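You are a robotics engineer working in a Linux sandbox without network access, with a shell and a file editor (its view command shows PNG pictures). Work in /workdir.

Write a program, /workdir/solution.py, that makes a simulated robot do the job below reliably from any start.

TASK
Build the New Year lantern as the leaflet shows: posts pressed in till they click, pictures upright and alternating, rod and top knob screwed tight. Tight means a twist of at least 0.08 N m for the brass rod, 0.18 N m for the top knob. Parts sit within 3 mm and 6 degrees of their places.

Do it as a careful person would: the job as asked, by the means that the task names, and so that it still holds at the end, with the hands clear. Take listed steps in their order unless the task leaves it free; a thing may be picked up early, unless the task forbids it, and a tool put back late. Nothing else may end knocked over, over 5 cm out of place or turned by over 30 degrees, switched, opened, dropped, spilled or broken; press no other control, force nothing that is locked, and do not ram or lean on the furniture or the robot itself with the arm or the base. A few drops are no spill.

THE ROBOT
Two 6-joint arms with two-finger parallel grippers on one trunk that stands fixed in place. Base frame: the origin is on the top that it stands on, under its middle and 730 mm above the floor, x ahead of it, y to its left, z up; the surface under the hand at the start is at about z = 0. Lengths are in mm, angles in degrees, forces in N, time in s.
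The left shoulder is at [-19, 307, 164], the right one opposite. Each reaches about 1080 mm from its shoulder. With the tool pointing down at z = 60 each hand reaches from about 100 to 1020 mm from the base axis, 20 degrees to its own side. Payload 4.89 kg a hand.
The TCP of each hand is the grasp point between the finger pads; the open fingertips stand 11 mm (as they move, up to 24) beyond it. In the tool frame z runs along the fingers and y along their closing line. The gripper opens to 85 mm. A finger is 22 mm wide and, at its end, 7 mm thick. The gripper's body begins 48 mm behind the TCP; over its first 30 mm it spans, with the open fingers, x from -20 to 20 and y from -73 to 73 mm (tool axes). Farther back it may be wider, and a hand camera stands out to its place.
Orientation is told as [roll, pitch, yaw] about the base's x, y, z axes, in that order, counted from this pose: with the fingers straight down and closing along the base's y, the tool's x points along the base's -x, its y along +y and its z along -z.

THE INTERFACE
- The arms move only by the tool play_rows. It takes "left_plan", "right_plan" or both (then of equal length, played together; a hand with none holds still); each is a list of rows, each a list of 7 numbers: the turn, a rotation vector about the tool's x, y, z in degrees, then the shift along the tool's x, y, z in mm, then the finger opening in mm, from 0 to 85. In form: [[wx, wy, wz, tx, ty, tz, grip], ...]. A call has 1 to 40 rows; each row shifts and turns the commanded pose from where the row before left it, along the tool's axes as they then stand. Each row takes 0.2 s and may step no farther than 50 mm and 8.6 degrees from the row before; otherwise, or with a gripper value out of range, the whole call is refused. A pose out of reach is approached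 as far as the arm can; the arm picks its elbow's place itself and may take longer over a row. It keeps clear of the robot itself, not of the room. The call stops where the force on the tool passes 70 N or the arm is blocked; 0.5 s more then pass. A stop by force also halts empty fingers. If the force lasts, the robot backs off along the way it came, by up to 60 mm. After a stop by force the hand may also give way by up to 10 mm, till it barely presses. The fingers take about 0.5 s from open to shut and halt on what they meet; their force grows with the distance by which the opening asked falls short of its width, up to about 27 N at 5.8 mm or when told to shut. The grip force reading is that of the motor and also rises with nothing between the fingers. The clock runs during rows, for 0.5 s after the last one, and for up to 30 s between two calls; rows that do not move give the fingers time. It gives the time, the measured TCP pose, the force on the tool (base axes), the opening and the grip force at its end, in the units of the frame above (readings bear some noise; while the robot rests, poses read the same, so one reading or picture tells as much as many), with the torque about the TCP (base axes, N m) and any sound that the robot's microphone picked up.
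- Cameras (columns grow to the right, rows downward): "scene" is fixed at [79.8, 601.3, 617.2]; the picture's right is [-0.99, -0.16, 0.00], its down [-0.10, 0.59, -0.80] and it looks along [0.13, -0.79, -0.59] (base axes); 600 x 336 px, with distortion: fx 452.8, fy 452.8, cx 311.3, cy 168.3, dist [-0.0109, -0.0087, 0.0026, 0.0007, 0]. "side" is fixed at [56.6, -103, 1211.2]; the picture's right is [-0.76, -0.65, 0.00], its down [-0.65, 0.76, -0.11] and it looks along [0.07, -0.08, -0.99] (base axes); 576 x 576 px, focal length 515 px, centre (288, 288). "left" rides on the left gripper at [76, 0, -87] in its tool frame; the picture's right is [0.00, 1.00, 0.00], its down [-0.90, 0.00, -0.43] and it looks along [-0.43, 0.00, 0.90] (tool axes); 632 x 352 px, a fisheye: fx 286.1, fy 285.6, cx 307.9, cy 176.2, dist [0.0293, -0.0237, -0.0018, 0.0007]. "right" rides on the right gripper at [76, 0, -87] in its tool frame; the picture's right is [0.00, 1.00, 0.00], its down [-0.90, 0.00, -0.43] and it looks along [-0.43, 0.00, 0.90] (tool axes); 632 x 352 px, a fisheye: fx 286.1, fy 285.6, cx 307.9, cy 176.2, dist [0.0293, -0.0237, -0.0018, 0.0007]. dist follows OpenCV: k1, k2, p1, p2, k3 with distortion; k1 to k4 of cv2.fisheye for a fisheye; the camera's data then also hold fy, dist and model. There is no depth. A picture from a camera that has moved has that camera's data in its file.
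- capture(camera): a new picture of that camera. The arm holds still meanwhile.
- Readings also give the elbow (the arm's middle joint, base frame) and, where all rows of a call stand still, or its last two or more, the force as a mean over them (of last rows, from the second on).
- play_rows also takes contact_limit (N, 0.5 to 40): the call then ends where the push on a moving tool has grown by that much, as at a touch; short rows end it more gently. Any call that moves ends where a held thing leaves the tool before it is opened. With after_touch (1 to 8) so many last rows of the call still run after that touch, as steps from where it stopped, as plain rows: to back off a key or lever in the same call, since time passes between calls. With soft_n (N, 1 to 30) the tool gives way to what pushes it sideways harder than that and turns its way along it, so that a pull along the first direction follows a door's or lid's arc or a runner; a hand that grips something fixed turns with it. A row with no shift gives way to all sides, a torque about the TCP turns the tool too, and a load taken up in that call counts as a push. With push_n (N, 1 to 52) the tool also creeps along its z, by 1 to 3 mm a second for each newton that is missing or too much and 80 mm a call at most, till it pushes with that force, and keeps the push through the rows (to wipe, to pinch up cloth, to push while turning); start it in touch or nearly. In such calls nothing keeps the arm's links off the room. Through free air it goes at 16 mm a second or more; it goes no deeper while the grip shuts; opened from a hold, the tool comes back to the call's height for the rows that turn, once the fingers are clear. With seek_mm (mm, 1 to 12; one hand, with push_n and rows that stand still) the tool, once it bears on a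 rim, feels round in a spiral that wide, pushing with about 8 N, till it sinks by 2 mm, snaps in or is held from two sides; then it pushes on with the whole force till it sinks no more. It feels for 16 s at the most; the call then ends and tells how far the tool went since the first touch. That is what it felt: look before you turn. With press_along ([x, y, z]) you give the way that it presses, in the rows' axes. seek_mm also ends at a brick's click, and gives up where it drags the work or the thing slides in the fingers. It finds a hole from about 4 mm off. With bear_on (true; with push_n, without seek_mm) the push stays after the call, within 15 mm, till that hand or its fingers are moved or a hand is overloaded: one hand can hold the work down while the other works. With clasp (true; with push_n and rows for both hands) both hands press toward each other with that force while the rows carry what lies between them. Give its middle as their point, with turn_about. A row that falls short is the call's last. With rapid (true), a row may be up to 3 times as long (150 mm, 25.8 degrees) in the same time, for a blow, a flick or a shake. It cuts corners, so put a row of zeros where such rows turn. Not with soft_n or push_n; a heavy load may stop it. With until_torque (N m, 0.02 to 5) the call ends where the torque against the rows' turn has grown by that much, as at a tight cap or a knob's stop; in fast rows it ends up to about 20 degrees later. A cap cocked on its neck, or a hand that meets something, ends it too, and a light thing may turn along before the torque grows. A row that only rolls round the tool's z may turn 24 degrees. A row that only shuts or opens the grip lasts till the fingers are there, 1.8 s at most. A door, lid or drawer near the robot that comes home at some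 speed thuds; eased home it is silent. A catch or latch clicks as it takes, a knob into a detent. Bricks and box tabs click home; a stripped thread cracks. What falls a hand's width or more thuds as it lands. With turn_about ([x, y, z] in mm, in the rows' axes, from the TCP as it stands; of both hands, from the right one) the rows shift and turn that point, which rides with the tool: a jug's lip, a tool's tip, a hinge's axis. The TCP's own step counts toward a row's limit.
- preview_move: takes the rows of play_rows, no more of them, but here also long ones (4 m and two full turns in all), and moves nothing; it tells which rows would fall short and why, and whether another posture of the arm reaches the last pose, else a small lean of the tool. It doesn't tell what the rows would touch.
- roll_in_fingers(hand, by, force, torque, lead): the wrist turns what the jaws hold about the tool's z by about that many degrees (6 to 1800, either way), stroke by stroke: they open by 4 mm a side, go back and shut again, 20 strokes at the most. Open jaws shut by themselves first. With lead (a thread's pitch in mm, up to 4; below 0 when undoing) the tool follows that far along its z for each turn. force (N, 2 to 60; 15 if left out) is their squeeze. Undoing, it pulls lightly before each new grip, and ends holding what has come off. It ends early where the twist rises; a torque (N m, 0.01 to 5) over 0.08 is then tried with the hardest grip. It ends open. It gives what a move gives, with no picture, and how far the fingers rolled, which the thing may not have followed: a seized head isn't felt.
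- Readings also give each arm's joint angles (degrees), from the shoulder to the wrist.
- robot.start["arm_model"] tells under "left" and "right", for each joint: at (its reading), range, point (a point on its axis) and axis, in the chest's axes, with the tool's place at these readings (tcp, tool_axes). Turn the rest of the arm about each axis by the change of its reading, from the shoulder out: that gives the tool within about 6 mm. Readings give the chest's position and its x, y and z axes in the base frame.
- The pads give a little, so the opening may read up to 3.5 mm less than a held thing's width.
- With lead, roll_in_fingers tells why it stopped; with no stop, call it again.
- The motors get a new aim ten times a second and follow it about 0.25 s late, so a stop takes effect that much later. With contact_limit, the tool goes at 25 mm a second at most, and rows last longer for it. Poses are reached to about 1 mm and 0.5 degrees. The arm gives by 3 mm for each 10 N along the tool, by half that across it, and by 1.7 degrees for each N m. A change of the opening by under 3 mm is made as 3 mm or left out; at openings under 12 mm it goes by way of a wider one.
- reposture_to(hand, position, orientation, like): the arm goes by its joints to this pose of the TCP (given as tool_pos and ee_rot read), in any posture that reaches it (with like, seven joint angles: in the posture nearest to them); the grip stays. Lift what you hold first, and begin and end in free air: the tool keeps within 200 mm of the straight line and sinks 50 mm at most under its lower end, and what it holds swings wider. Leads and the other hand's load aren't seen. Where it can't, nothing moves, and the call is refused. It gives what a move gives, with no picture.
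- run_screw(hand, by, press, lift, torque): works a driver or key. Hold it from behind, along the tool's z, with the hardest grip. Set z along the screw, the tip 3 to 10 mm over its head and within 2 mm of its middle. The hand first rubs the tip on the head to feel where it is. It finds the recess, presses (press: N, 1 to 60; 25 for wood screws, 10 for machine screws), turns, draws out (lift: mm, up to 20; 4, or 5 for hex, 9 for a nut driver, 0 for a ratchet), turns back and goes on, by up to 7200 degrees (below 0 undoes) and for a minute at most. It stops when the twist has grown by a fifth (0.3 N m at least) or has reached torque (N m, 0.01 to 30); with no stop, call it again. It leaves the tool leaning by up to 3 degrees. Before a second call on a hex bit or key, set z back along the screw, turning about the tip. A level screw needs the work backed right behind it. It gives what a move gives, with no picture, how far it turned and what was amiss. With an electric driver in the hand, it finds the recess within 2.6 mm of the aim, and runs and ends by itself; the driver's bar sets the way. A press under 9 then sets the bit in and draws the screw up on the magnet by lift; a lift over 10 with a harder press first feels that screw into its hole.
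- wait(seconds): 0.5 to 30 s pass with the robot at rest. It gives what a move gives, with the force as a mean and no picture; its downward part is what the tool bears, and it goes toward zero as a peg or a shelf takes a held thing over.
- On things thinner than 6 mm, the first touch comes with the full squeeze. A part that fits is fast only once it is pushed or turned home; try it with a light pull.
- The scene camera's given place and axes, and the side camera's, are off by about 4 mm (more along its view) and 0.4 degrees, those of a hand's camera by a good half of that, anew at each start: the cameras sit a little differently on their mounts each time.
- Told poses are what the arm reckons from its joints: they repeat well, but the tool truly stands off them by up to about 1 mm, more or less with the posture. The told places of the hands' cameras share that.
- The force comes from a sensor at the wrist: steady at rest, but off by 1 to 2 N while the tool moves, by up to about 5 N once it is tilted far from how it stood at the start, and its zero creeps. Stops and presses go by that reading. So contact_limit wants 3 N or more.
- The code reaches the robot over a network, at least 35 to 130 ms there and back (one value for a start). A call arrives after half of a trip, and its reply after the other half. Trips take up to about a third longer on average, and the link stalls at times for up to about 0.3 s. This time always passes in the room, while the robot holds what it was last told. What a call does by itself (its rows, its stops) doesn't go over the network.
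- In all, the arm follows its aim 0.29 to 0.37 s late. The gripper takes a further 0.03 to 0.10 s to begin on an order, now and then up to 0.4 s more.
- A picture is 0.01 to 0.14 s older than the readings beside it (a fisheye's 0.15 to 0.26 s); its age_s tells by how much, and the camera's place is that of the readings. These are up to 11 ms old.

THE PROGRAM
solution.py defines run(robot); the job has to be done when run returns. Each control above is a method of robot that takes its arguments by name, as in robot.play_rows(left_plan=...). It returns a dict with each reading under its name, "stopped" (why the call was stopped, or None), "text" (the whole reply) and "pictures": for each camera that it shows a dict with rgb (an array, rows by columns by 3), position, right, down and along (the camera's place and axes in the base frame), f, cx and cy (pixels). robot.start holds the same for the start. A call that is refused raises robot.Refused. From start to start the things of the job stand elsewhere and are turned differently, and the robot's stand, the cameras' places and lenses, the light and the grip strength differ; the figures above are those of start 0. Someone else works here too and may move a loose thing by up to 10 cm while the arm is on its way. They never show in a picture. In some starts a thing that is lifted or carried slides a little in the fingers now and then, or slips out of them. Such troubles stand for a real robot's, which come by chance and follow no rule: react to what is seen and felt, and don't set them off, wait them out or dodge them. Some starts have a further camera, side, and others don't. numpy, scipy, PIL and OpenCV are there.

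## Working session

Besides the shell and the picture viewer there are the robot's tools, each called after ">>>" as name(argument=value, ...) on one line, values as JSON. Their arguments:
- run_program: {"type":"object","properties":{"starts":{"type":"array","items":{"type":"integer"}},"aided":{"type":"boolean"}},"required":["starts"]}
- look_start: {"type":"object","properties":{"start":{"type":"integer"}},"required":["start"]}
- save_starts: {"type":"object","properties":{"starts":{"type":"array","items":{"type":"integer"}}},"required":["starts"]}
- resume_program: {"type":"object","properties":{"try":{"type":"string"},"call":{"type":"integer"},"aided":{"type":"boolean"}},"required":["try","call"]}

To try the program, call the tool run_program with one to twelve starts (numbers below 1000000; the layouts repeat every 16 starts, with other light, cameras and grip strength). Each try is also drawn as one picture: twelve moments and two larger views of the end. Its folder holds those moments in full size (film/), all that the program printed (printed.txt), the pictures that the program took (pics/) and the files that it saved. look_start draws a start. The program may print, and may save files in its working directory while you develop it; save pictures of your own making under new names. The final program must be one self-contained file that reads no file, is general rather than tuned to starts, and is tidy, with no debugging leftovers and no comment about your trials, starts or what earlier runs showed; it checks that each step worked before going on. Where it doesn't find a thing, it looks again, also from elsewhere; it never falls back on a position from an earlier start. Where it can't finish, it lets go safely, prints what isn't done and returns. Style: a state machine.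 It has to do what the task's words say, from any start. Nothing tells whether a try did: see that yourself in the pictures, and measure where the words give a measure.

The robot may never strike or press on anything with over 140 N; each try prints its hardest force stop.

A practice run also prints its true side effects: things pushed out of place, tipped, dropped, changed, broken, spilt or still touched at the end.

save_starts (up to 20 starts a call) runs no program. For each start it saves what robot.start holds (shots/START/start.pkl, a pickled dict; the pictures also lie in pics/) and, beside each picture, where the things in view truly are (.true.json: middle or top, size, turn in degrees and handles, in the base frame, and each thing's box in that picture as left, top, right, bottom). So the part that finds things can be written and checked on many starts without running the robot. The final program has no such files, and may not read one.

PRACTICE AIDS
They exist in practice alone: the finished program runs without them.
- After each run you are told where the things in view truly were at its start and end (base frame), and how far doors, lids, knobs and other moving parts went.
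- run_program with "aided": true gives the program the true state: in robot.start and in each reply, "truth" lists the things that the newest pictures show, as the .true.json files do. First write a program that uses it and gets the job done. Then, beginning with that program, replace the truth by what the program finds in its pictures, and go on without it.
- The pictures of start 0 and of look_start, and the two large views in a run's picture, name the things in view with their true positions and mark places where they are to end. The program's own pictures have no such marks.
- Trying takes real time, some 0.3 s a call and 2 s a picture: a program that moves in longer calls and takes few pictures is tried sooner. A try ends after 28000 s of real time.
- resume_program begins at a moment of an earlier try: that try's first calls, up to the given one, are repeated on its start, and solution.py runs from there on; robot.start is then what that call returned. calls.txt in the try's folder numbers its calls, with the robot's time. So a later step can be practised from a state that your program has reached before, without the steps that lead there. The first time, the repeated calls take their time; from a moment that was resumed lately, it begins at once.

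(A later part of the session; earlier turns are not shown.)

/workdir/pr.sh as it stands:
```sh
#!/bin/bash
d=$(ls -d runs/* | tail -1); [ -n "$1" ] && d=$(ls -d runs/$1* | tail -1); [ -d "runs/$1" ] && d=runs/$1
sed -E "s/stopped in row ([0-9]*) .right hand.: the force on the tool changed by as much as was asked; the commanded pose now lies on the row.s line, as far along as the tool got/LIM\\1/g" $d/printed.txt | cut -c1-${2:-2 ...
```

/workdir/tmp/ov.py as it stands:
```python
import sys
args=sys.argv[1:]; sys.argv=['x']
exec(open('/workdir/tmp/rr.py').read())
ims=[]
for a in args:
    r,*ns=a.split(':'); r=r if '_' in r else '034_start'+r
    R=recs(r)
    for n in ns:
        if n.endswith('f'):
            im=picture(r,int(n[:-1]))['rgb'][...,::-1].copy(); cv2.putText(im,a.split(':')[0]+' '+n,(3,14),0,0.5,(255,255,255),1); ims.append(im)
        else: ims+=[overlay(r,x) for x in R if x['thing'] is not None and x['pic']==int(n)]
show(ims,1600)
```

View /workdir/tmp/a.png

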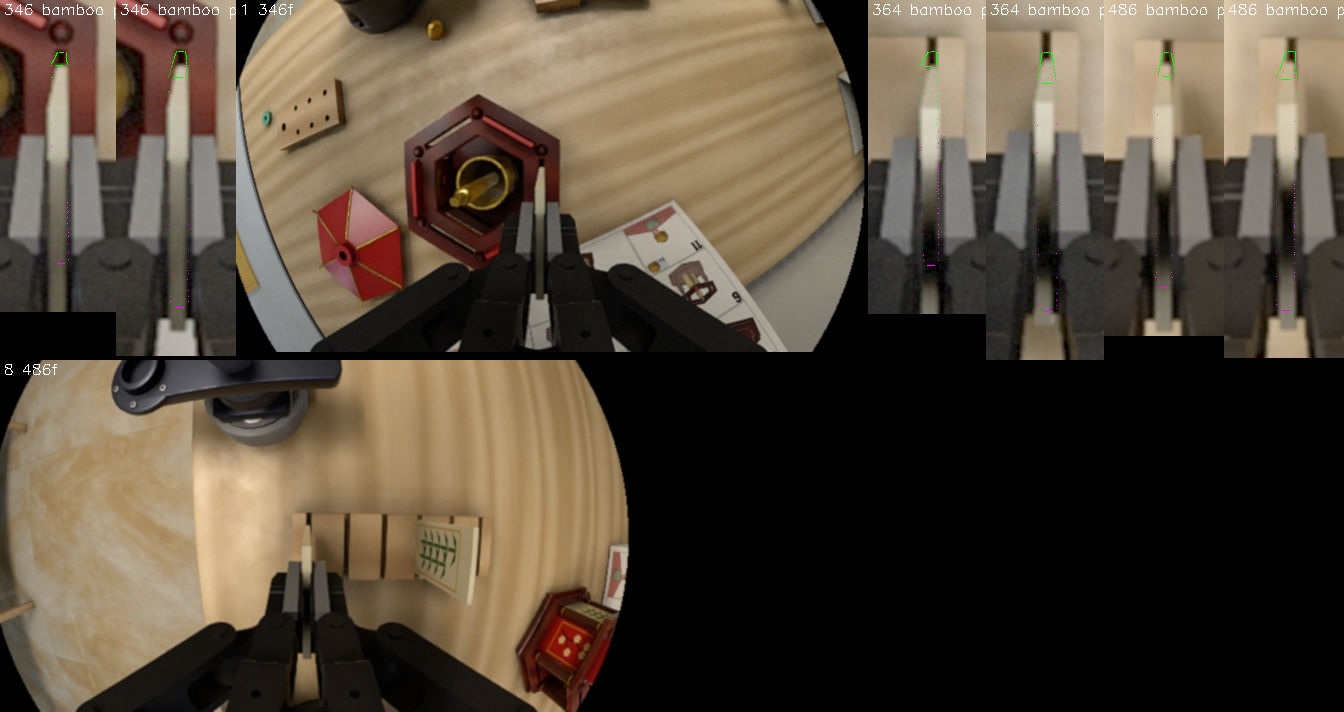

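```bash
cd /workdir && ./pr.sh 034_start0 170 | sed -n 366,420p; echo; ./pr.sh 034_start7 170 | sed -n 60,168p
```

```text
[403 1229s]   see top knob ok q 0.80 tone 0.87 moved [ 0.1 -0.4 -0.2] -0.0 
[404 1230s] fit cpu 98
[405 1234s]   stop: stopped in row 17 (right hand): LIM F [ 0.5 -0.3  0.3] p [ 369.9 -572.2   28.4]
[405 1234s]   lower [ 0.  -0.1 -0.1] F [ 0.5 -0.3  0.3]
[407 1238s] check cpu 98
[408 1238s]   see top knob ok q 0.64 tone 1.0 moved [-0.1 -0.3  0. ] 0.0 
[408 1238s] next_step cpu 99
[408 1238s] fetch cpu 99
[408 1238s]   move top knob [ 371.9 -576.3    0. ] z [  0.   0. -10.] to [ 584.1 -536.7  199.4] z [  0.   0. -10.] merit 1.30 w 28
[410 1242s]   see top knob ok q 0.62 tone 1.0 moved [0.4 0.4 0. ] 0.0 
[413 1248s]   grasp top knob gap 27.2 F [0.2 0.3 0.4] off [-0.2 -0.   0.1]
[414 1249s] bring cpu 99
[415 1251s]   stop: stopped in row 6 (right hand): the held thing left the tool F [0.6 0.  0.1] p [ 372.7 -576.5  110.9]
Trouble: the top knob slipped out of the fingers.
[415 1251s] recover cpu 99
[415 1251s] search cpu 99
[421 1262s]   cand top knob 1.88 q 0.64 tone 0.85 at [ 393.9 -551.9   13. ] z [0.7 0.7 0. ] 
[421 1262s]   cand top knob 1.79 q 0.75 tone 0.86 at [ 394.1 -551.2   13.3] z [0.7 0.7 0.1] 
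[421 1262s]   cand top knob 1.50 q 0.34 tone 0.69 at [ 399.1 -557.    13. ] z [-0.7 -0.7  0. ] 
[427 1274s]   cand top knob 1.80 q 0.49 tone 0.93 at [ 394.2 -552.3   13. ] z [0.7 0.7 0. ] 
[427 1274s]   cand top knob 1.74 q 0.66 tone 0.87 at [ 394.7 -551.4   15.1] z [0.7 0.7 0.1] 
[427 1274s]   cand top knob 1.68 q 0.41 tone 0.85 at [ 394.6 -552.    13. ] z [-0.7 -0.7  0. ] 
[427 1274s] resume cpu 102
[427 1274s] next_step cpu 102
[427 1274s] fetch cpu 107
[427 1274s]   move top knob [ 384.5 -562.4   13. ] z [ 5.  5. -7.] to [ 396. -514.   13.] z [-0. -7. -7.] merit 1.25 w 28
[429 1287s]   see top knob ok q 0.59 tone 0.89 moved [0.5 0.7 0. ] 0.0 
[432 1293s]   grasp top knob gap 26.8 F [ 1.2  0.8 -1.1] off [0.1 0.  0.2]
[433 1295s] bring cpu 108
[435 1303s]   see top knob ok q 0.89 tone 0.81 moved [-0.1  5.1  2. ] 91.9 
[436 1305s] fit cpu 108
[437 1309s]   stop: stopped in row 16 (right hand): LIM F [ 0.5 -0.4  2.4] p [ 395.8 -518.4   31.2]
[437 1309s]   lower [-0.3 -0.5  2.9] F [ 0.5 -0.4  2.4]
[439 1312s] check cpu 108
[440 1312s]   see top knob ok q 0.66 tone 0.92 moved [-0.  -6.2  0. ] 0.0 
[440 1312s] next_step cpu 108
[440 1312s] fetch cpu 114
[440 1312s]   move top knob [ 396.  -520.2   13. ] z [-0.  7. -7.] to [ 408. -506.   13.] z [-0. -7. -7.] merit 1.24 w 28
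[443 1331s]   see top knob ok q 0.46 tone 0.99 moved [0.5 5.7 0. ] 0.0 
[446 1337s]   grasp top knob gap 26.4 F [ 1.1  1.2 -0.1] off [-0.2 -0.1  0.1]
[447 1339s] bring cpu 115
[450 1349s]   see top knob ok q 0.61 tone 0.95 moved [-0.2  7.   1.4] 6.6 
[451 1350s] fit cpu 115
[452 1354s]   stop: stopped in row 17 (right hand): LIM F [ 0.4 -0.5  2.7] p [ 407.9 -493.9   30.2]
[452 1354s]   lower [-0.3  1.4  1.6] F [ 0.4 -0.5  2.7]
[454 1358s] check cpu 115
[455 1358s]   see top knob ok q 0.42 tone 0.93 moved [-0.8 -6.9  0. ] 0.0 
[455 1358s] next_step cpu 115
[455 1358s] fetch cpu 121
[455 1358s]   move top knob [ 407.2 -512.9   13. ] z [-0. -7. -7.] to [ 396. -554.   13.] z [-0. -7. -7.] merit 1.25 w 28
[457 1366s]   see top knob ok q 0.56 tone 0.95 moved [0.5 1.  0. ] 0.0 
[460 1372s]   grasp top knob gap 26.4 F [0.4 0.  2.1] off [0.  0.  0.2]
[461 1374s] bring cpu 122
[463 1375s]   see top knob ok q 0.58 tone 0.97 moved [-0.2  6.9  1.5] -0.0 
[464 1377s] fit cpu 122

[95 244s]   lower [ 0.3 -0.4 -0.6] F [-1.3 -0.6  3.3]
[95 244s] tighten cpu 64
[96 303s]   screw None [ 536.5 -527.3  172.2] {'right_torque': [-0.04, -0.21, 0.01], 'right_finger_gap': 21.9, 'fingers rolled': 1060.0}
[97 371s]   screw None [ 533.8 -527.1  168.4] {'right_torque': [-0.1, -0.13, 0.0], 'right_finger_gap': 21.9, 'fingers rolled': 1070.0}
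[98 392s]   screw the twist at the wrist rose to the torque asked for [ 533.1 -525.8  167.7] {'right_torque': [-0.13, -0.1, 0.03], 'right_finger_gap': 21.9, 'fingers roll
[100 396s] check cpu 64
[101 396s]   see base ok q 0.87 tone None moved [-3.8  1.   0. ] -4.4 err [-0.3  0.1 -0.5] yaw 0 tilt 0.0/0
[101 396s]   see rod ok q 0.69 tone 0.54 moved [-0.1 -0.2 -0.2] -0.0 err [-0.3 -0.1 -1. ] yaw 0 tilt 0.0/0
[101 396s]   check rod True -0.2
[101 396s] next_step cpu 64
[101 396s] unblock cpu 64
[103 404s]   see stand ok q 0.47 tone None moved [-2.4 -0.9  0. ] 0.1 
[106 410s]   grasp stand gap 76.0 F [-1.3  1.1 -2. ] off [-0.5 -0.1  0.5]
[111 423s]   see stand ok q 0.46 tone None moved [ 1.1 -1.1  0. ] 1.0 
[111 423s] next_step cpu 67
[111 423s] fetch cpu 68
[111 423s]   move light ring [ 110. -550.    0.] z [ 2.  8. -5.] to [ 533.7 -525.9   25.7] z [-4.  7. -5.] merit 1.28 w 58
Trouble: the arm did not get through.
[112 432s] recover cpu 68
[112 432s] resume cpu 68
[112 432s] next_step cpu 68
[112 432s] fetch cpu 68
[112 432s]   move light ring [ 110. -550.    0.] z [ 2.  8. -5.] to [ 533.7 -525.9   25.7] z [-4.  7. -5.] merit 1.28 w 58
[114 435s]   see light ring ok q 0.88 tone 0.88 moved [1.9 2.  0. ] 0.0 err [-0.1 -0.   0. ] yaw 0 tilt 0.0/0
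[117 441s]   grasp light ring gap 57.6 F [-1.3  1.6  0.9] off [-0.1 -0.   0. ]
[118 443s] bring cpu 68
[121 456s]   see light ring ok q 0.78 tone 0.74 moved [-0.1  0.2  0.3] -0.0 err [ 0.2 -0.1 -0.1] yaw 0 tilt 0.1/0
[121 456s]   see light ring ok q 0.79 tone 0.74 moved [-0.2  0.3 -0. ] 0.0 err [ 0.1 -0.  -0.4] yaw 0 tilt 0.1/0
[121 456s]   see base ok q 0.76 tone None moved [-0.4 -0.7  0. ] 0.1 err [-0.7 -0.6 -0.5] yaw 0 tilt 0.0/0
[123 460s] fit cpu 69
[125 473s]   stop: stopped in row 18 (right hand): LIM F [-1.8  1.   2.1] p [ 537.8 -534.3   46.9]
[125 473s]   lower [-0.  -0.3  0.3] F [-1.8  1.   2.1]
[127 476s] check cpu 69
[128 476s]   see base ok q 0.62 tone None moved [ 1.1 -0.   0. ] 0.1 err [ 0.4 -0.6 -0.5] yaw 0 tilt 0.0/0
[128 476s]   see light ring ok q 0.88 tone 0.72 moved [-0.5 -0.8  1.5] -0.0 err [ 1.  -1.5  1.2] yaw 0 tilt 0.3/0
[128 476s]   check light ring True 1.5
[128 476s] next_step cpu 69
[128 476s] fetch cpu 70
[128 476s]   move shade tube [134. 198.   0.] z [-8. -4. -5.] to [ 534.4 -526.6   35.7] z [-5.  7. -5.] merit 1.29 w 55
[131 493s]   see shade tube ok q 0.75 tone 0.93 moved [-2.9 -1.7  0. ] 0.0 err [0.1 0.3 0. ] yaw 0 tilt 0.0/0
[134 500s]   grasp shade tube gap 53.6 F [-1.1  1.9 -1.1] off [0.3 0.1 0.2]
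[135 501s] bring cpu 71
[136 503s]   stop: stopped in row 9 (right hand): the held thing left the tool F [-1.   1.5 -2.1] p [133.7 198.  176.6]
Trouble: the shade tube slipped out of the fingers.
[136 503s] recover cpu 71
[136 503s] search cpu 71
[142 516s]   cand shade tube 2.10 q 0.81 tone 0.99 at [ 66.3 158.2  27.5] z [0.9 0.5 0. ] err [0.3 0.2 0.5] yaw 0 tilt 90.0/90
[142 516s]   cand shade tube 1.48 q 0.29 tone 0.98 at [ 72.3 161.7  35. ] z [0. 0. 1.] err [6.3 3.7 8. ] yaw 0 tilt 0.0/90
[142 516s]   cand shade tube 1.47 q 0.30 tone 0.96 at [ 72.6 162.2  35. ] z [0. 0. 1.] err [6.6 4.2 8. ] yaw 0 tilt 0.0/90
[148 530s]   cand shade tube 2.13 q 0.82 tone 1.0 at [ 66.2 157.5  27.5] z [0.9 0.5 0. ] err [ 0.2 -0.5  0.5] yaw 0 tilt 90.0/90
[148 530s]   cand shade tube 2.06 q 0.88 tone 1.0 at [ 66.3 157.6  27.5] z [-0.9 -0.5  0. ] err [ 0.3 -0.4  0.5] yaw 0 tilt 90.0/90
[148 530s]   cand shade tube 1.42 q 0.82 tone 1.0 at [ 66.3 157.5  27.5] z [0.9 0.5 0. ] err [ 0.3 -0.5  0.5] yaw 0 tilt 90.0/90
[148 530s] resume cpu 74
[148 530s] next_step cpu 74
[148 530s] fetch cpu 74
[148 530s]   move shade tube [ 36.1 139.7  27.5] z [-6. -4. -7.] to [ 534.4 -526.6   35.7] z [ 6. -3. -7.] merit 1.25 w 55
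[150 535s]   see shade tube ok q 0.96 tone 1.0 moved [0.4 0.5 0. ] 0.0 err [0.6 0.  0.5] yaw 0 tilt 90.0/90
[153 542s]   grasp shade tube gap 53.6 F [-1.3 -0.2 -1.3] off [-0.  -0.   0.2]
[154 543s]   stop: stopped in row 4 (right hand): the held thing left the tool F [-1.1  0.9 -2.1] p [ 80.9 166.   57.7]
[154 543s] bring cpu 74
[157 558s]   see shade tube NO q 0.22 tone 0.82 moved [-0.   0.  -3.3] -0.0 err [-15.9   8.9  -3.8] yaw 0 tilt 0.5/175
[157 558s]   see shade tube NO q 0.00 tone 0.8 moved [0. 0. 0.] 0.0 err [-15.7   8.7  -0.5] yaw 0 tilt 0.2/175
Trouble: the shade tube is not seen in the fingers.
[157 558s] recover cpu 75
[157 558s] resume cpu 75
[157 558s] next_step cpu 75
[157 558s] fetch cpu 75
[157 558s]   move shade tube [ 533.4 -527.3  230.5] z [ 6. -3. -7.] to [ 534.4 -526.6   35.7] z [ 6. -3. -7.] merit 1.30 w 55
[157 558s] bring cpu 75
[159 559s]   see shade tube NO q 0.20 tone 0.81 moved [-0.   0.  -3.3] 0.0 err [-15.3   8.4  -3.6] yaw 0 tilt 0.4/175
[159 559s]   see shade tube NO q 0.00 tone 0.81 moved [0. 0. 0.] 0.0 err [-15.1   8.2  -0.3] yaw 0 tilt 0.4/175
Trouble: the shade tube is not seen in the fingers.
[159 559s] recover cpu 75
[159 559s] resume cpu 75
[159 559s] fetch cpu 75
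[159 559s]   move shade tube [ 534.7 -525.9  230.7] z [ 6. -3. -7.] to [ 384. -588.    0.] z [ 0. -7. -7.] merit 1.25 w 55
[159 559s] bring cpu 75
[161 566s]   see shade tube NO q 0.22 tone 0.81 moved [ 0.2 -0.  -3.4] -0.0 err [-0.  18.2 -3.2] yaw 0 tilt 0.4/176
[161 566s]   see shade tube NO q 0.12 tone 0.73 moved [2.3 0.7 0.3] 0.0 err [ 2.2 18.7  0.5] yaw 0 tilt 0.4/176
Trouble: the shade tube is not seen in the fingers.
[161 566s] recover cpu 75
[161 566s] resume cpu 75
[161 566s] fetch cpu 75
[161 566s]   move shade tube [ 385.1 -587.8   34.3] z [ 0. -7. -7.] to [ 384. -588.    0.] z [ 0. -7. -7.] merit 1.25 w 55
[161 566s] bring cpu 75
[163 567s]   see shade tube NO q 0.20 tone 0.83 moved [ 0.1  0.  -3.4] 0.0 err [-0.3 17.6 -3.7] yaw 0 tilt 0.1/175
[163 567s]   see shade tube NO q 0.13 tone 0.83 moved [ 0.2 -3.1  0.2] -0.0 err [-0.1 14.1 -0.1] yaw 0 tilt 0.7/175
Trouble: the shade tube is not seen in the fingers.
[163 567s] recover cpu 75
[163 567s] resume cpu 75
[163 567s] fetch cpu 76
[163 567s]   move shade tube [ 383.5 -588.4   34.8] z [ 0. -7. -7.] to [ 383.5 -588.4    0. ] z [ 0. -7. -7.] merit 1.25 w 55
[163 567s] bring cpu 76
[165 568s]   see shade tube NO q 0.23 tone 0.83 moved [ 0.6  0.1 -3.4] 0.0 err [ 0.3 17.7 -3.6] yaw 0 tilt 0.2/175
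[165 568s]   see shade tube NO q 0.21 tone 0.87 moved [ 1.7 -2.1  0.9] -0.0 err [ 1.5 15.   0.8] yaw 0 tilt 0.8/175
Trouble: the shade tube is not seen in the fingers.
[165 568s] recover cpu 76
[165 568s] resume cpu 76
[165 568s] fetch cpu 76
[165 568s]   move shade tube [ 383.6 -588.5   34.9] z [ 0. -7. -7.] to [ 383.6 -588.5    0. ] z [ 0. -7. -7.] merit 1.25 w 55
[165 568s] bring cpu 76
[167 569s]   see shade tube NO q 0.22 tone 0.81 moved [-0.1  0.2 -3.4] -0.0 err [-0.5 17.8 -3.5] yaw 0 tilt 0.6/175
[167 569s]   see shade tube ok q 0.26 tone 0.84 moved [ 0.1 -2.9  0.5] -0.0 err [-0.1 14.3  0.4] yaw 0 tilt 0.4/175
[168 571s] fit cpu 76
[169 575s]   stop: stopped in row 18 (right hand): LIM F [-1.4  1.7 -2.9] p [ 383.  -574.1   50.2]
Trouble: the shade tube slipped out of the fingers.
[169 575s] recover cpu 76
[170 578s] search cpu 76
[176 591s]   cand shade tube 1.30 q 0.21 tone 1.0 at [ 371.6 -567.4   27.5] z [-1.  -0.1  0. ] err [ -40.4   92.6 -197.5] yaw 0 tilt 90.0/134
```

```bash
cd /workdir && python tmp/ov.py 0:429:435:440:443:450:455 7:150:157:157f:167
```

```text
(no output)
```

View /workdir/tmp/a.png

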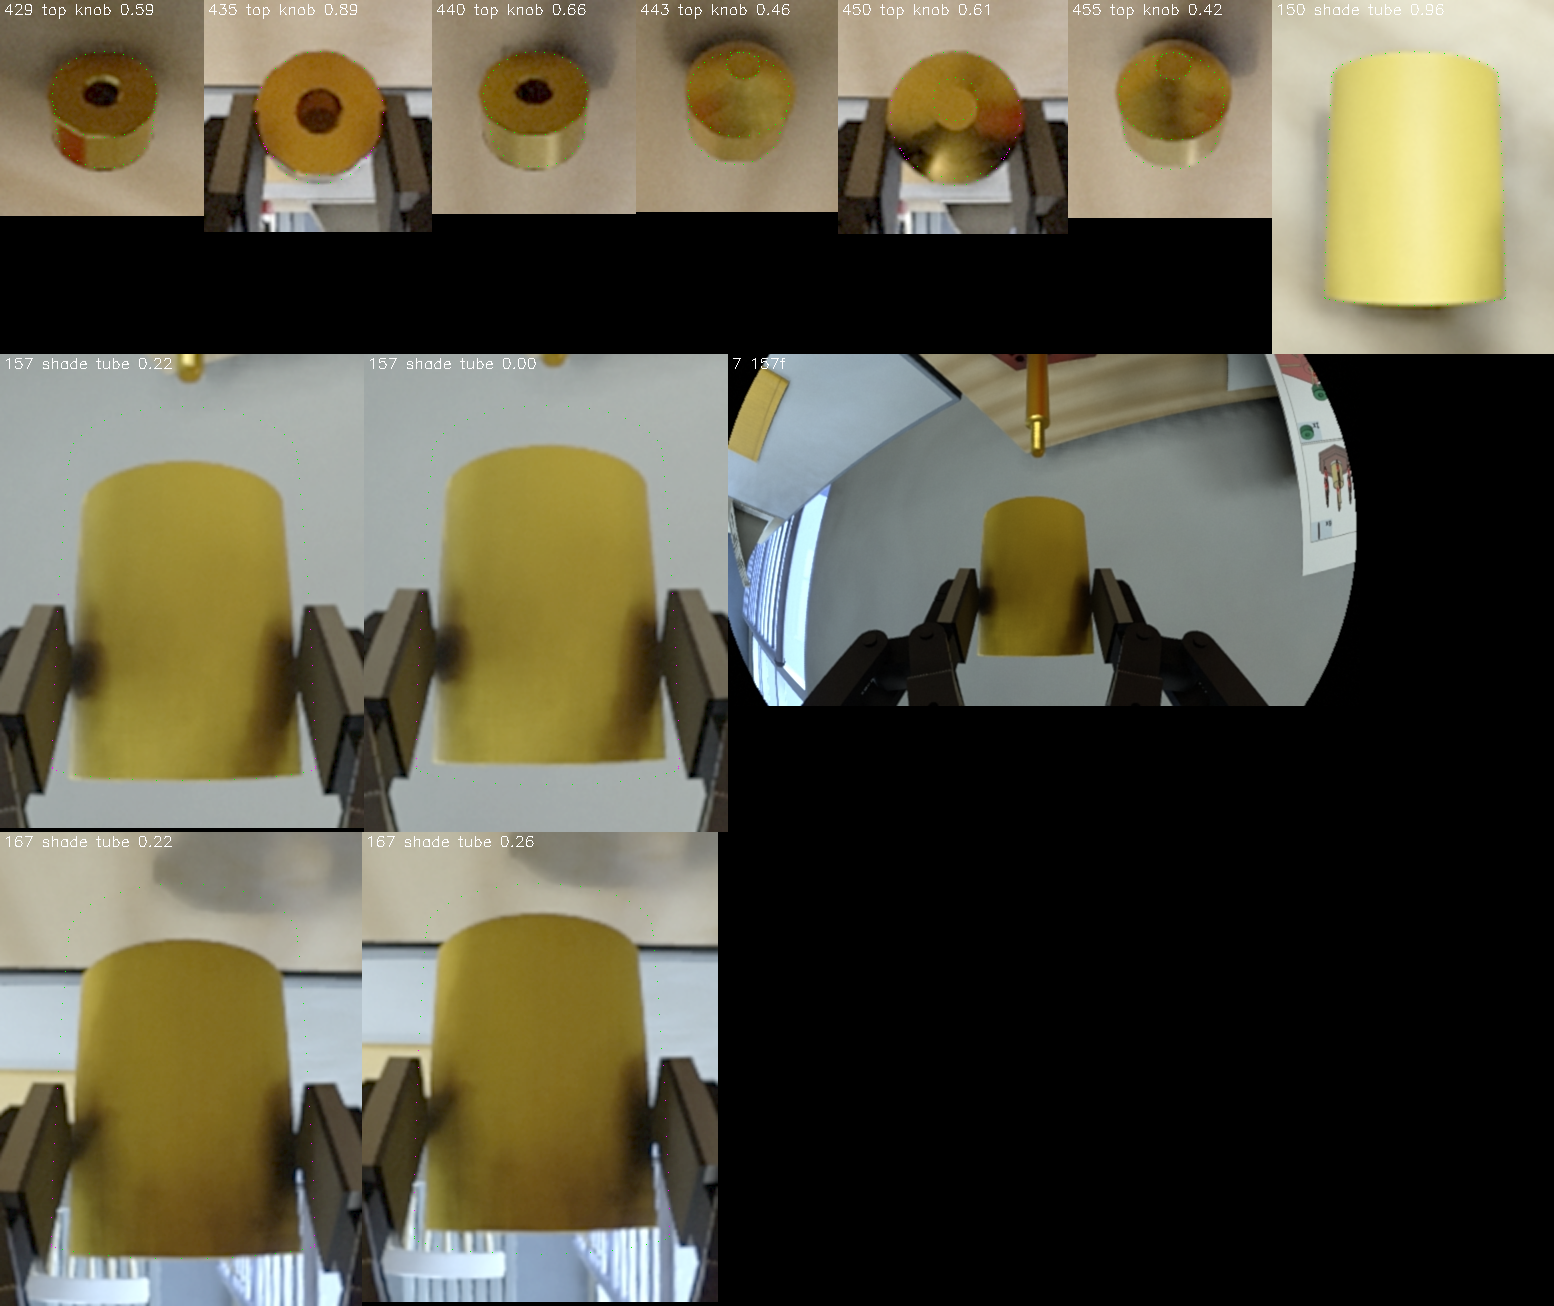

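```bash
cd /workdir && ./pr.sh 034_start14 170 | sed -n 8,135p; grep -n "" runs/034_start7/calls.txt | sed -n 166,178p | cut -c1-200
```

```text
[35 96s]   see rack ok q 0.73 tone None moved [-0.1 -3.   0. ] 0.2 
[35 96s] clear_rack cpu 32
[37 98s]   see rack ok q 0.84 tone None moved [-0.1  0.3  0. ] 0.0 
[37 98s]   see bamboo pane ok q 0.88 tone 1.0 moved [1.5 0.  0. ] 0.0 err [-1.1 -2.6  0. ] yaw 0 tilt 0.2/2
[40 106s]   grasp bamboo pane gap 3.9 F [-2.2 -0.4  2.9] off [ 0.1 -0.3  0.2]
[44 111s]   see rack ok q 0.81 tone None moved [ 0.4 -2.9  0. ] 0.2 
[44 111s] clear_rack cpu 33
[44 111s] place_base cpu 33
[44 111s]   site [ 420. -480.    0.] 1.15
[44 111s] fetch cpu 70
[44 111s]   move base [ 295.9 -457.8    0. ] z [  0.   3. -10.] to [ 420. -480.    0.] z [  2.  -2. -10.] merit 1.16 w 8
[46 146s]   see base ok q 0.54 tone 0.88 moved [-2.8 -4.7  0. ] -0.3 err [ 0.1 -3.5 -0.5] yaw -0 tilt 0.0/0
[49 152s]   grasp base gap 0.0 F [-0.8  0.9  0.6] off [ 0.2 -0.1 -0.1]
Trouble: the base is not between the fingers.
[51 156s] recover cpu 70
[51 156s] search cpu 70
[57 167s]   cand base 1.32 q 0.37 tone 0.83 at [ 253.  -422.6   18.5] z [0. 0. 1.] err [-2.  -1.6 -0.5] yaw 1 tilt 0.0/0
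[57 167s]   cand base 1.31 q 0.37 tone 0.83 at [ 253.  -422.6   18.5] z [0. 0. 1.] err [-2.  -1.6 -0.5] yaw 1 tilt 0.0/0
[57 167s]   cand base 1.25 q 0.50 tone 0.82 at [ 253.5 -420.8   14.1] z [ 0. -0.  1.] err [-1.5  0.2 -4.9] yaw 1 tilt 2.9/0
[63 181s]   cand base 1.37 q 0.45 tone 0.8 at [ 256.3 -424.    18.5] z [0. 0. 1.] err [ 1.3 -3.  -0.5] yaw -1 tilt 0.0/0
[63 181s]   cand base 1.21 q 0.25 tone 0.81 at [ 264.8 -427.2   18.5] z [0. 0. 1.] err [ 9.8 -6.2 -0.5] yaw 1 tilt 0.0/0
[63 181s]   cand base 1.04 q 0.31 tone 0.8 at [ 256.1 -427.2   17.3] z [ 0.  -0.2  1. ] err [ 1.1 -6.2 -1.7] yaw -6 tilt 10.0/0
[69 195s]   cand base 1.32 q 0.41 tone 0.8 at [ 256.2 -423.5   18.5] z [0. 0. 1.] err [ 1.2 -2.5 -0.5] yaw 0 tilt 0.0/0
[69 195s]   cand base 1.17 q 0.47 tone 0.79 at [ 255.5 -421.8   14.9] z [-0. -0.  1.] err [ 0.5 -0.8 -4.1] yaw 0 tilt 1.2/0
[69 195s]   cand base 1.12 q 0.33 tone 0.69 at [ 270.8 -429.1   18.5] z [0. 0. 1.] err [15.8 -8.1 -0.5] yaw 0 tilt 0.0/0
[79 218s]   cand base 1.57 q 0.53 tone 0.84 at [ 254.1 -417.9   18.5] z [0. 0. 1.] err [-0.9  3.1 -0.5] yaw -1 tilt 0.0/0
[79 218s]   cand base 1.55 q 0.53 tone 0.84 at [ 254.1 -417.9   18.5] z [0. 0. 1.] err [-0.9  3.1 -0.5] yaw -1 tilt 0.0/0
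[79 218s]   cand base 0.49 q 0.13 tone 0.52 at [ 292.  -453.3   18.5] z [0. 0. 1.] err [ 37.  -32.3  -0.5] yaw -23 tilt 0.0/0
[85 239s]   cand base 1.44 q 0.49 tone 0.83 at [ 257.8 -421.2   18.5] z [0. 0. 1.] err [ 2.8 -0.2 -0.5] yaw -0 tilt 0.0/0
[85 239s]   cand base 1.31 q 0.37 tone 0.83 at [ 257.5 -421.7   18.5] z [0. 0. 1.] err [ 2.5 -0.7 -0.5] yaw -3 tilt 0.0/0
[85 239s]   cand base 1.17 q 0.43 tone 0.82 at [ 253.1 -420.5   13.5] z [0. 0. 1.] err [-1.9  0.5 -5.5] yaw -1 tilt 2.3/0
[85 239s] resume cpu 87
[85 239s] place_base cpu 87
[85 239s]   site [ 420. -480.    0.] 1.15
[85 239s] fetch cpu 114
[85 239s]   move base [ 257.8 -421.2    0. ] z [ -2.  -1. -10.] to [ 420. -480.    0.] z [  2.  -2. -10.] merit 1.14 w 8
[87 272s]   see base ok q 0.64 tone 0.67 moved [-0.1  1.8  0. ] -0.1 err [ 2.7  1.6 -0.5] yaw -1 tilt 0.0/0
[90 279s]   grasp base gap 7.3 F [-0.9  0.1  1.6] off [0.1 0.1 0.1]
[91 280s] bring cpu 114
[93 286s] fit cpu 114
[94 291s]   stop: stopped in row 18 (right hand): LIM F [ 1.  -0.4 -3.8] p [ 417.  -478.1   54.5]
[94 291s]   lower [ 0.5 -0.8 -0.2] F [ 1.  -0.4 -3.8]
[96 294s] check cpu 114
[97 294s]   see base ok q 0.65 tone 0.95 moved [ 0.8 -1.5  0. ] -1.1 err [-3.2  1.5 -0.5] yaw 0 tilt 0.0/0
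[97 294s] calibrate cpu 115
[112 325s]   see base ok q 0.71 tone 0.94 moved [-0.1  0.1  0. ] -0.1 err [-3.3  1.7 -0.5] yaw 0 tilt 0.0/0
[112 325s]   calibrate q 0.90 mount [-0.3  2.9 -0.4] [ 0.  4. -1.] err [-0.6  0.1 -0.5] yaw 1 tilt 0.0/0
[112 325s] next_step cpu 115
[112 325s] fetch cpu 116
[112 325s]   move rod [ 256.2 -741.1    5. ] z [  0.   0. -10.] to [ 423.4 -482.9   34. ] z [  0.   0. -10.] merit 1.20 w 14
[114 329s]   see stand ok q 0.54 tone None moved [0.7 0.5 0. ] 0.3 
[114 329s]   see rod ok q 0.71 tone 0.91 moved [0. 0. 0.] 0.0 err [-0.8  0.5  0.5] yaw 0 tilt 0.0/0
[117 335s]   grasp rod gap 14.0 F [-0.1  0.3  0.8] off [-0.3  0.2 -0.1]
[118 337s] bring cpu 117
[120 343s]   see rod ok q 0.78 tone 0.71 moved [-0.1 -0.3  0.3] -0.0 err [-0.7  0.1  0.1] yaw 0 tilt 0.1/0
[120 343s]   see rod ok q 0.91 tone 0.7 moved [ 0.1 -0.5  0. ] -0.0 err [-0.4 -0.  -0.2] yaw 0 tilt 0.2/0
[120 343s]   see base ok q 0.93 tone 0.91 moved [-0.4 -0.4  0. ] -0.1 err [-1.  -0.3 -0.5] yaw 0 tilt 0.0/0
[122 350s]   stop: stopped in row 15 (right hand): LIM F [-0.2  0.4  0.6] p [ 436.3 -465.6  168.8]
[122 350s]   lower [ 0.5 -0.3  0.3] F [-0.2  0.4  0.6]
[124 352s]   see rod ok q 0.68 tone 0.78 moved [ 0.8 -0.2 -0. ] 0.0 err [ 0.3 -0.3 -0.5] yaw 0 tilt 0.2/0
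[126 356s] fit cpu 117
[127 358s]   stop: stopped in row 7 (right hand): LIM F [1.6 0.3 0.4] p [ 422.4 -482.3  176.4]
[127 358s]   lower [ 1.   0.2 -0.8] F [1.6 0.3 0.4]
[127 358s] tighten cpu 117
[128 420s]   screw None [ 422.2 -480.3  172.2] {'right_torque': [-0.01, -0.09, -0.03], 'right_finger_gap': 21.6, 'fingers rolled': 1040.0}
[129 480s]   screw None [ 423.  -480.5  169.4] {'right_torque': [-0.12, -0.06, -0.02], 'right_finger_gap': 21.6, 'fingers rolled': 900.0}
[130 513s]   screw the twist at the wrist rose to the torque asked for [ 423.  -481.   167.4] {'right_torque': [-0.05, -0.03, -0.01], 'right_finger_gap': 21.6, 'fingers r
[132 517s] check cpu 117
[133 517s]   see base NO q 0.30 tone None moved [-0.3  2.3  0. ] 0.6 err [-0.3  0.  -0.5] yaw 29 tilt 0.0/0
Trouble: the base is not where it was.
[133 517s] recover cpu 117
[134 520s] search cpu 117
[140 534s]   cand base 1.24 q 0.38 tone None at [ 423.3 -481.3   18.5] z [0. 0. 1.] err [ 0.3 -0.3 -0.5] yaw -20 tilt 0.0/0
[140 534s]   cand base 1.16 q 0.36 tone None at [ 435.9 -497.9   18.5] z [0. 0. 1.] err [ 12.9 -16.9  -0.5] yaw -0 tilt 0.0/0
[140 534s]   cand base 0.73 q 0.38 tone None at [ 423.2 -481.4   18.5] z [0. 0. 1.] err [ 0.2 -0.4 -0.5] yaw 20 tilt 0.0/0
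[146 550s]   cand base 1.17 q 0.36 tone None at [ 423.4 -481.1   18.5] z [0. 0. 1.] err [ 0.4 -0.1 -0.5] yaw 17 tilt 0.0/0
[146 550s]   cand base 1.05 q 0.25 tone None at [ 436.6 -476.1   18.5] z [0. 0. 1.] err [13.6  4.9 -0.5] yaw 11 tilt 0.0/0
[146 550s]   cand base 0.97 q 0.16 tone None at [ 444.1 -507.2   18.5] z [0. 0. 1.] err [ 21.1 -26.2  -0.5] yaw 23 tilt 0.0/0
[156 573s]   cand base 1.36 q 0.37 tone None at [ 422.9 -481.4   18.5] z [0. 0. 1.] err [-0.1 -0.4 -0.5] yaw -28 tilt 0.0/0
[156 573s]   cand base 0.75 q 0.40 tone None at [ 422.9 -481.3   18.5] z [0. 0. 1.] err [-0.1 -0.3 -0.5] yaw 21 tilt 0.0/0
[163 597s]   cand base 1.22 q 0.38 tone None at [ 422.8 -481.2   18.5] z [0. 0. 1.] err [-0.2 -0.2 -0.5] yaw -21 tilt 0.0/0
[163 597s]   cand base 0.75 q 0.40 tone None at [ 422.9 -481.1   18.5] z [0. 0. 1.] err [-0.1 -0.1 -0.5] yaw -19 tilt 0.0/0
[163 597s]   cand base 0.73 q 0.38 tone None at [ 422.8 -481.2   18.5] z [0. 0. 1.] err [-0.2 -0.2 -0.5] yaw -21 tilt 0.0/0
[174 631s]   cand base 1.38 q 0.38 tone None at [ 422.8 -481.2   18.5] z [0. 0. 1.] err [-0.2 -0.2 -0.5] yaw -20 tilt 0.0/0
[174 631s]   cand base 0.74 q 0.39 tone None at [ 422.8 -481.2   18.5] z [0. 0. 1.] err [-0.2 -0.2 -0.5] yaw 21 tilt 0.0/0
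[181 656s]   cand base 1.24 q 0.41 tone None at [ 423.6 -481.5   18.5] z [0. 0. 1.] err [ 0.6 -0.5 -0.5] yaw 8 tilt 0.0/0
[181 656s]   cand base 1.16 q 0.34 tone None at [ 423.3 -481.3   18.5] z [0. 0. 1.] err [ 0.3 -0.3 -0.5] yaw 22 tilt 0.0/0
[181 656s]   cand base 0.71 q 0.36 tone None at [ 423.4 -481.3   18.5] z [0. 0. 1.] err [ 0.4 -0.3 -0.5] yaw -16 tilt 0.0/0
The base was not found.
[181 656s] resume cpu 131
[181 656s] next_step cpu 131
[181 656s] fetch cpu 132
[181 656s]   move light ring [ 358. -910.    0.] z [ 9. -0. -5.] to [ 423.  -483.3   25.7] z [ 1.  9. -5.] merit 1.27 w 58
[183 663s]   see light ring ok q 0.81 tone 0.71 moved [2.1 1.6 0. ] 0.0 err [-0.9 -0.4  0. ] yaw 0 tilt 0.0/0
[186 670s]   grasp light ring gap 57.7 F [ 2.7 -4.6 -4.1] off [-0.1 -0.2  0.1]
[187 672s] bring cpu 132
[189 679s]   see light ring ok q 0.75 tone 0.61 moved [-0.1  0.5  0.2] -0.0 err [-0.6 -0.4  0.4] yaw 0 tilt 0.2/0
[189 679s]   see light ring ok q 0.79 tone 0.63 moved [-0.1  0.7 -0. ] -0.0 err [-0.6 -0.3  0.2] yaw 0 tilt 0.3/0
[189 679s]   see base NO q 0.22 tone None moved [3.3 2.4 0. ] -5.7 err [ 3.2  0.1 -0.5] yaw 23 tilt 0.0/0
Trouble: the base is not where it was.
[189 679s] recover cpu 132
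[189 679s] search cpu 132
[195 693s]   cand base 1.00 q 0.29 tone None at [ 431.1 -461.2   18.5] z [0. 0. 1.] err [ 8.1 19.8 -0.5] yaw 1 tilt 0.0/0
[195 693s]   cand base 0.94 q 0.21 tone None at [ 423.4 -481.6   18.5] z [0. 0. 1.] err [ 0.4 -0.6 -0.5] yaw 18 tilt 0.0/0
[195 693s]   cand base 0.92 q 0.26 tone None at [ 444.7 -477.8   18.5] z [0. 0. 1.] err [21.7  3.2 -0.5] yaw -0 tilt 0.0/0
[201 708s]   cand base 0.97 q 0.25 tone None at [ 423.4 -480.4   18.5] z [0. 0. 1.] err [ 0.4  0.6 -0.5] yaw 17 tilt 0.0/0
[201 708s]   cand base 0.95 q 0.21 tone None at [ 423.3 -480.4   18.5] z [0. 0. 1.] err [ 0.3  0.6 -0.5] yaw 22 tilt 0.0/0
[201 708s]   cand base 0.84 q 0.15 tone None at [ 455.8 -477.2   18.5] z [0. 0. 1.] err [32.8  3.8 -0.5] yaw -2 tilt 0.0/0
[211 728s]   cand base 1.13 q 0.34 tone None at [ 437.4 -479.3   18.5] z [0. 0. 1.] err [14.4  1.7 -0.5] yaw 0 tilt 0.0/0
[211 728s]   cand base 1.11 q 0.29 tone None at [ 422.8 -481.5   18.5] z [0. 0. 1.] err [-0.2 -0.5 -0.5] yaw 27 tilt 0.0/0
[211 728s]   cand base 1.03 q 0.25 tone None at [ 433.2 -488.1   18.5] z [0. 0. 1.] err [10.2 -7.1 -0.5] yaw 27 tilt 0.0/0
[218 755s]   cand base 0.98 q 0.21 tone None at [ 421.9 -481.1   18.5] z [0. 0. 1.] err [-1.1 -0.1 -0.5] yaw -19 tilt 0.0/0
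[218 755s]   cand base 0.89 q 0.14 tone None at [ 428.7 -498.8   18.5] z [0. 0. 1.] err [  5.7 -17.8  -0.5] yaw -18 tilt 0.0/0
[218 755s]   cand base 0.89 q 0.16 tone None at [ 439.  -503.1   18.5] z [0. 0. 1.] err [ 16.  -22.1  -0.5] yaw -22 tilt 0.0/0
[229 790s]   cand base 1.08 q 0.31 tone None at [ 422.8 -481.7   18.5] z [0. 0. 1.] err [-0.2 -0.7 -0.5] yaw 19 tilt 0.0/0
[229 790s]   cand base 1.02 q 0.25 tone None at [ 428.6 -473.5   18.5] z [0. 0. 1.] err [ 5.6  7.5 -0.5] yaw -29 tilt 0.0/0
[229 790s]   cand base 0.98 q 0.25 tone None at [ 434.6 -494.5   18.5] z [0. 0. 1.] err [ 11.6 -13.5  -0.5] yaw 6 tilt 0.0/0
[236 817s]   cand base 0.93 q 0.19 tone None at [ 423.2 -480.5   18.5] z [0. 0. 1.] err [ 0.2  0.5 -0.5] yaw 21 tilt 0.0/0
[236 817s]   cand base 0.87 q 0.16 tone None at [ 437.9 -486.3   18.5] z [0. 0. 1.] err [14.9 -5.3 -0.5] yaw 24 tilt 0.0/0
[236 817s]   cand base 0.86 q 0.19 tone None at [ 423.1 -493.5   18.5] z [0. 0. 1.] err [  0.1 -12.5  -0.5] yaw -18 tilt 0.0/0
[245 855s]   cand base 0.89 q 0.54 tone None at [ 421.4 -475.1   18.5] z [0. 0. 1.] err [-1.6  5.9 -0.5] yaw -11 tilt 0.0/0
[245 855s]   cand base 0.85 q 0.09 tone None at [  339.  -1237.8    18.5] z [0. 0. 1.] err [ -84.  -756.8   -0.5] yaw -23 tilt 0.0/0
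[245 855s]   cand base 0.84 q 0.11 tone None at [  344.5 -1230.     18.5] z [0. 0. 1.] err [ -78.5 -749.    -0.5] yaw -6 tilt 0.0/0
[245 855s] resume cpu 151
[245 855s] next_step cpu 151
[245 855s] fetch cpu 151
[245 855s]   move light ring [  310.6 -1233.8   178.5] z [  0.   0. -10.] to [ 421.4 -475.1   25.7] z [ 0.  9. -5.] merit 1.27 w 58
[245 855s] bring cpu 151
166:166 569.2 s play_rows
167:167 569.3 s capture
168:168 571.0 s play_rows
169:169 575.3 s play_rows
170:170 578.0 s play_rows
171:171 582.9 s play_rows
172:172 583.0 s capture
173:173 587.4 s play_rows
174:174 587.4 s capture
175:175 591.2 s play_rows
176:176 591.2 s capture
177:177 594.4 s play_rows
178:178 594.5 s capture
```

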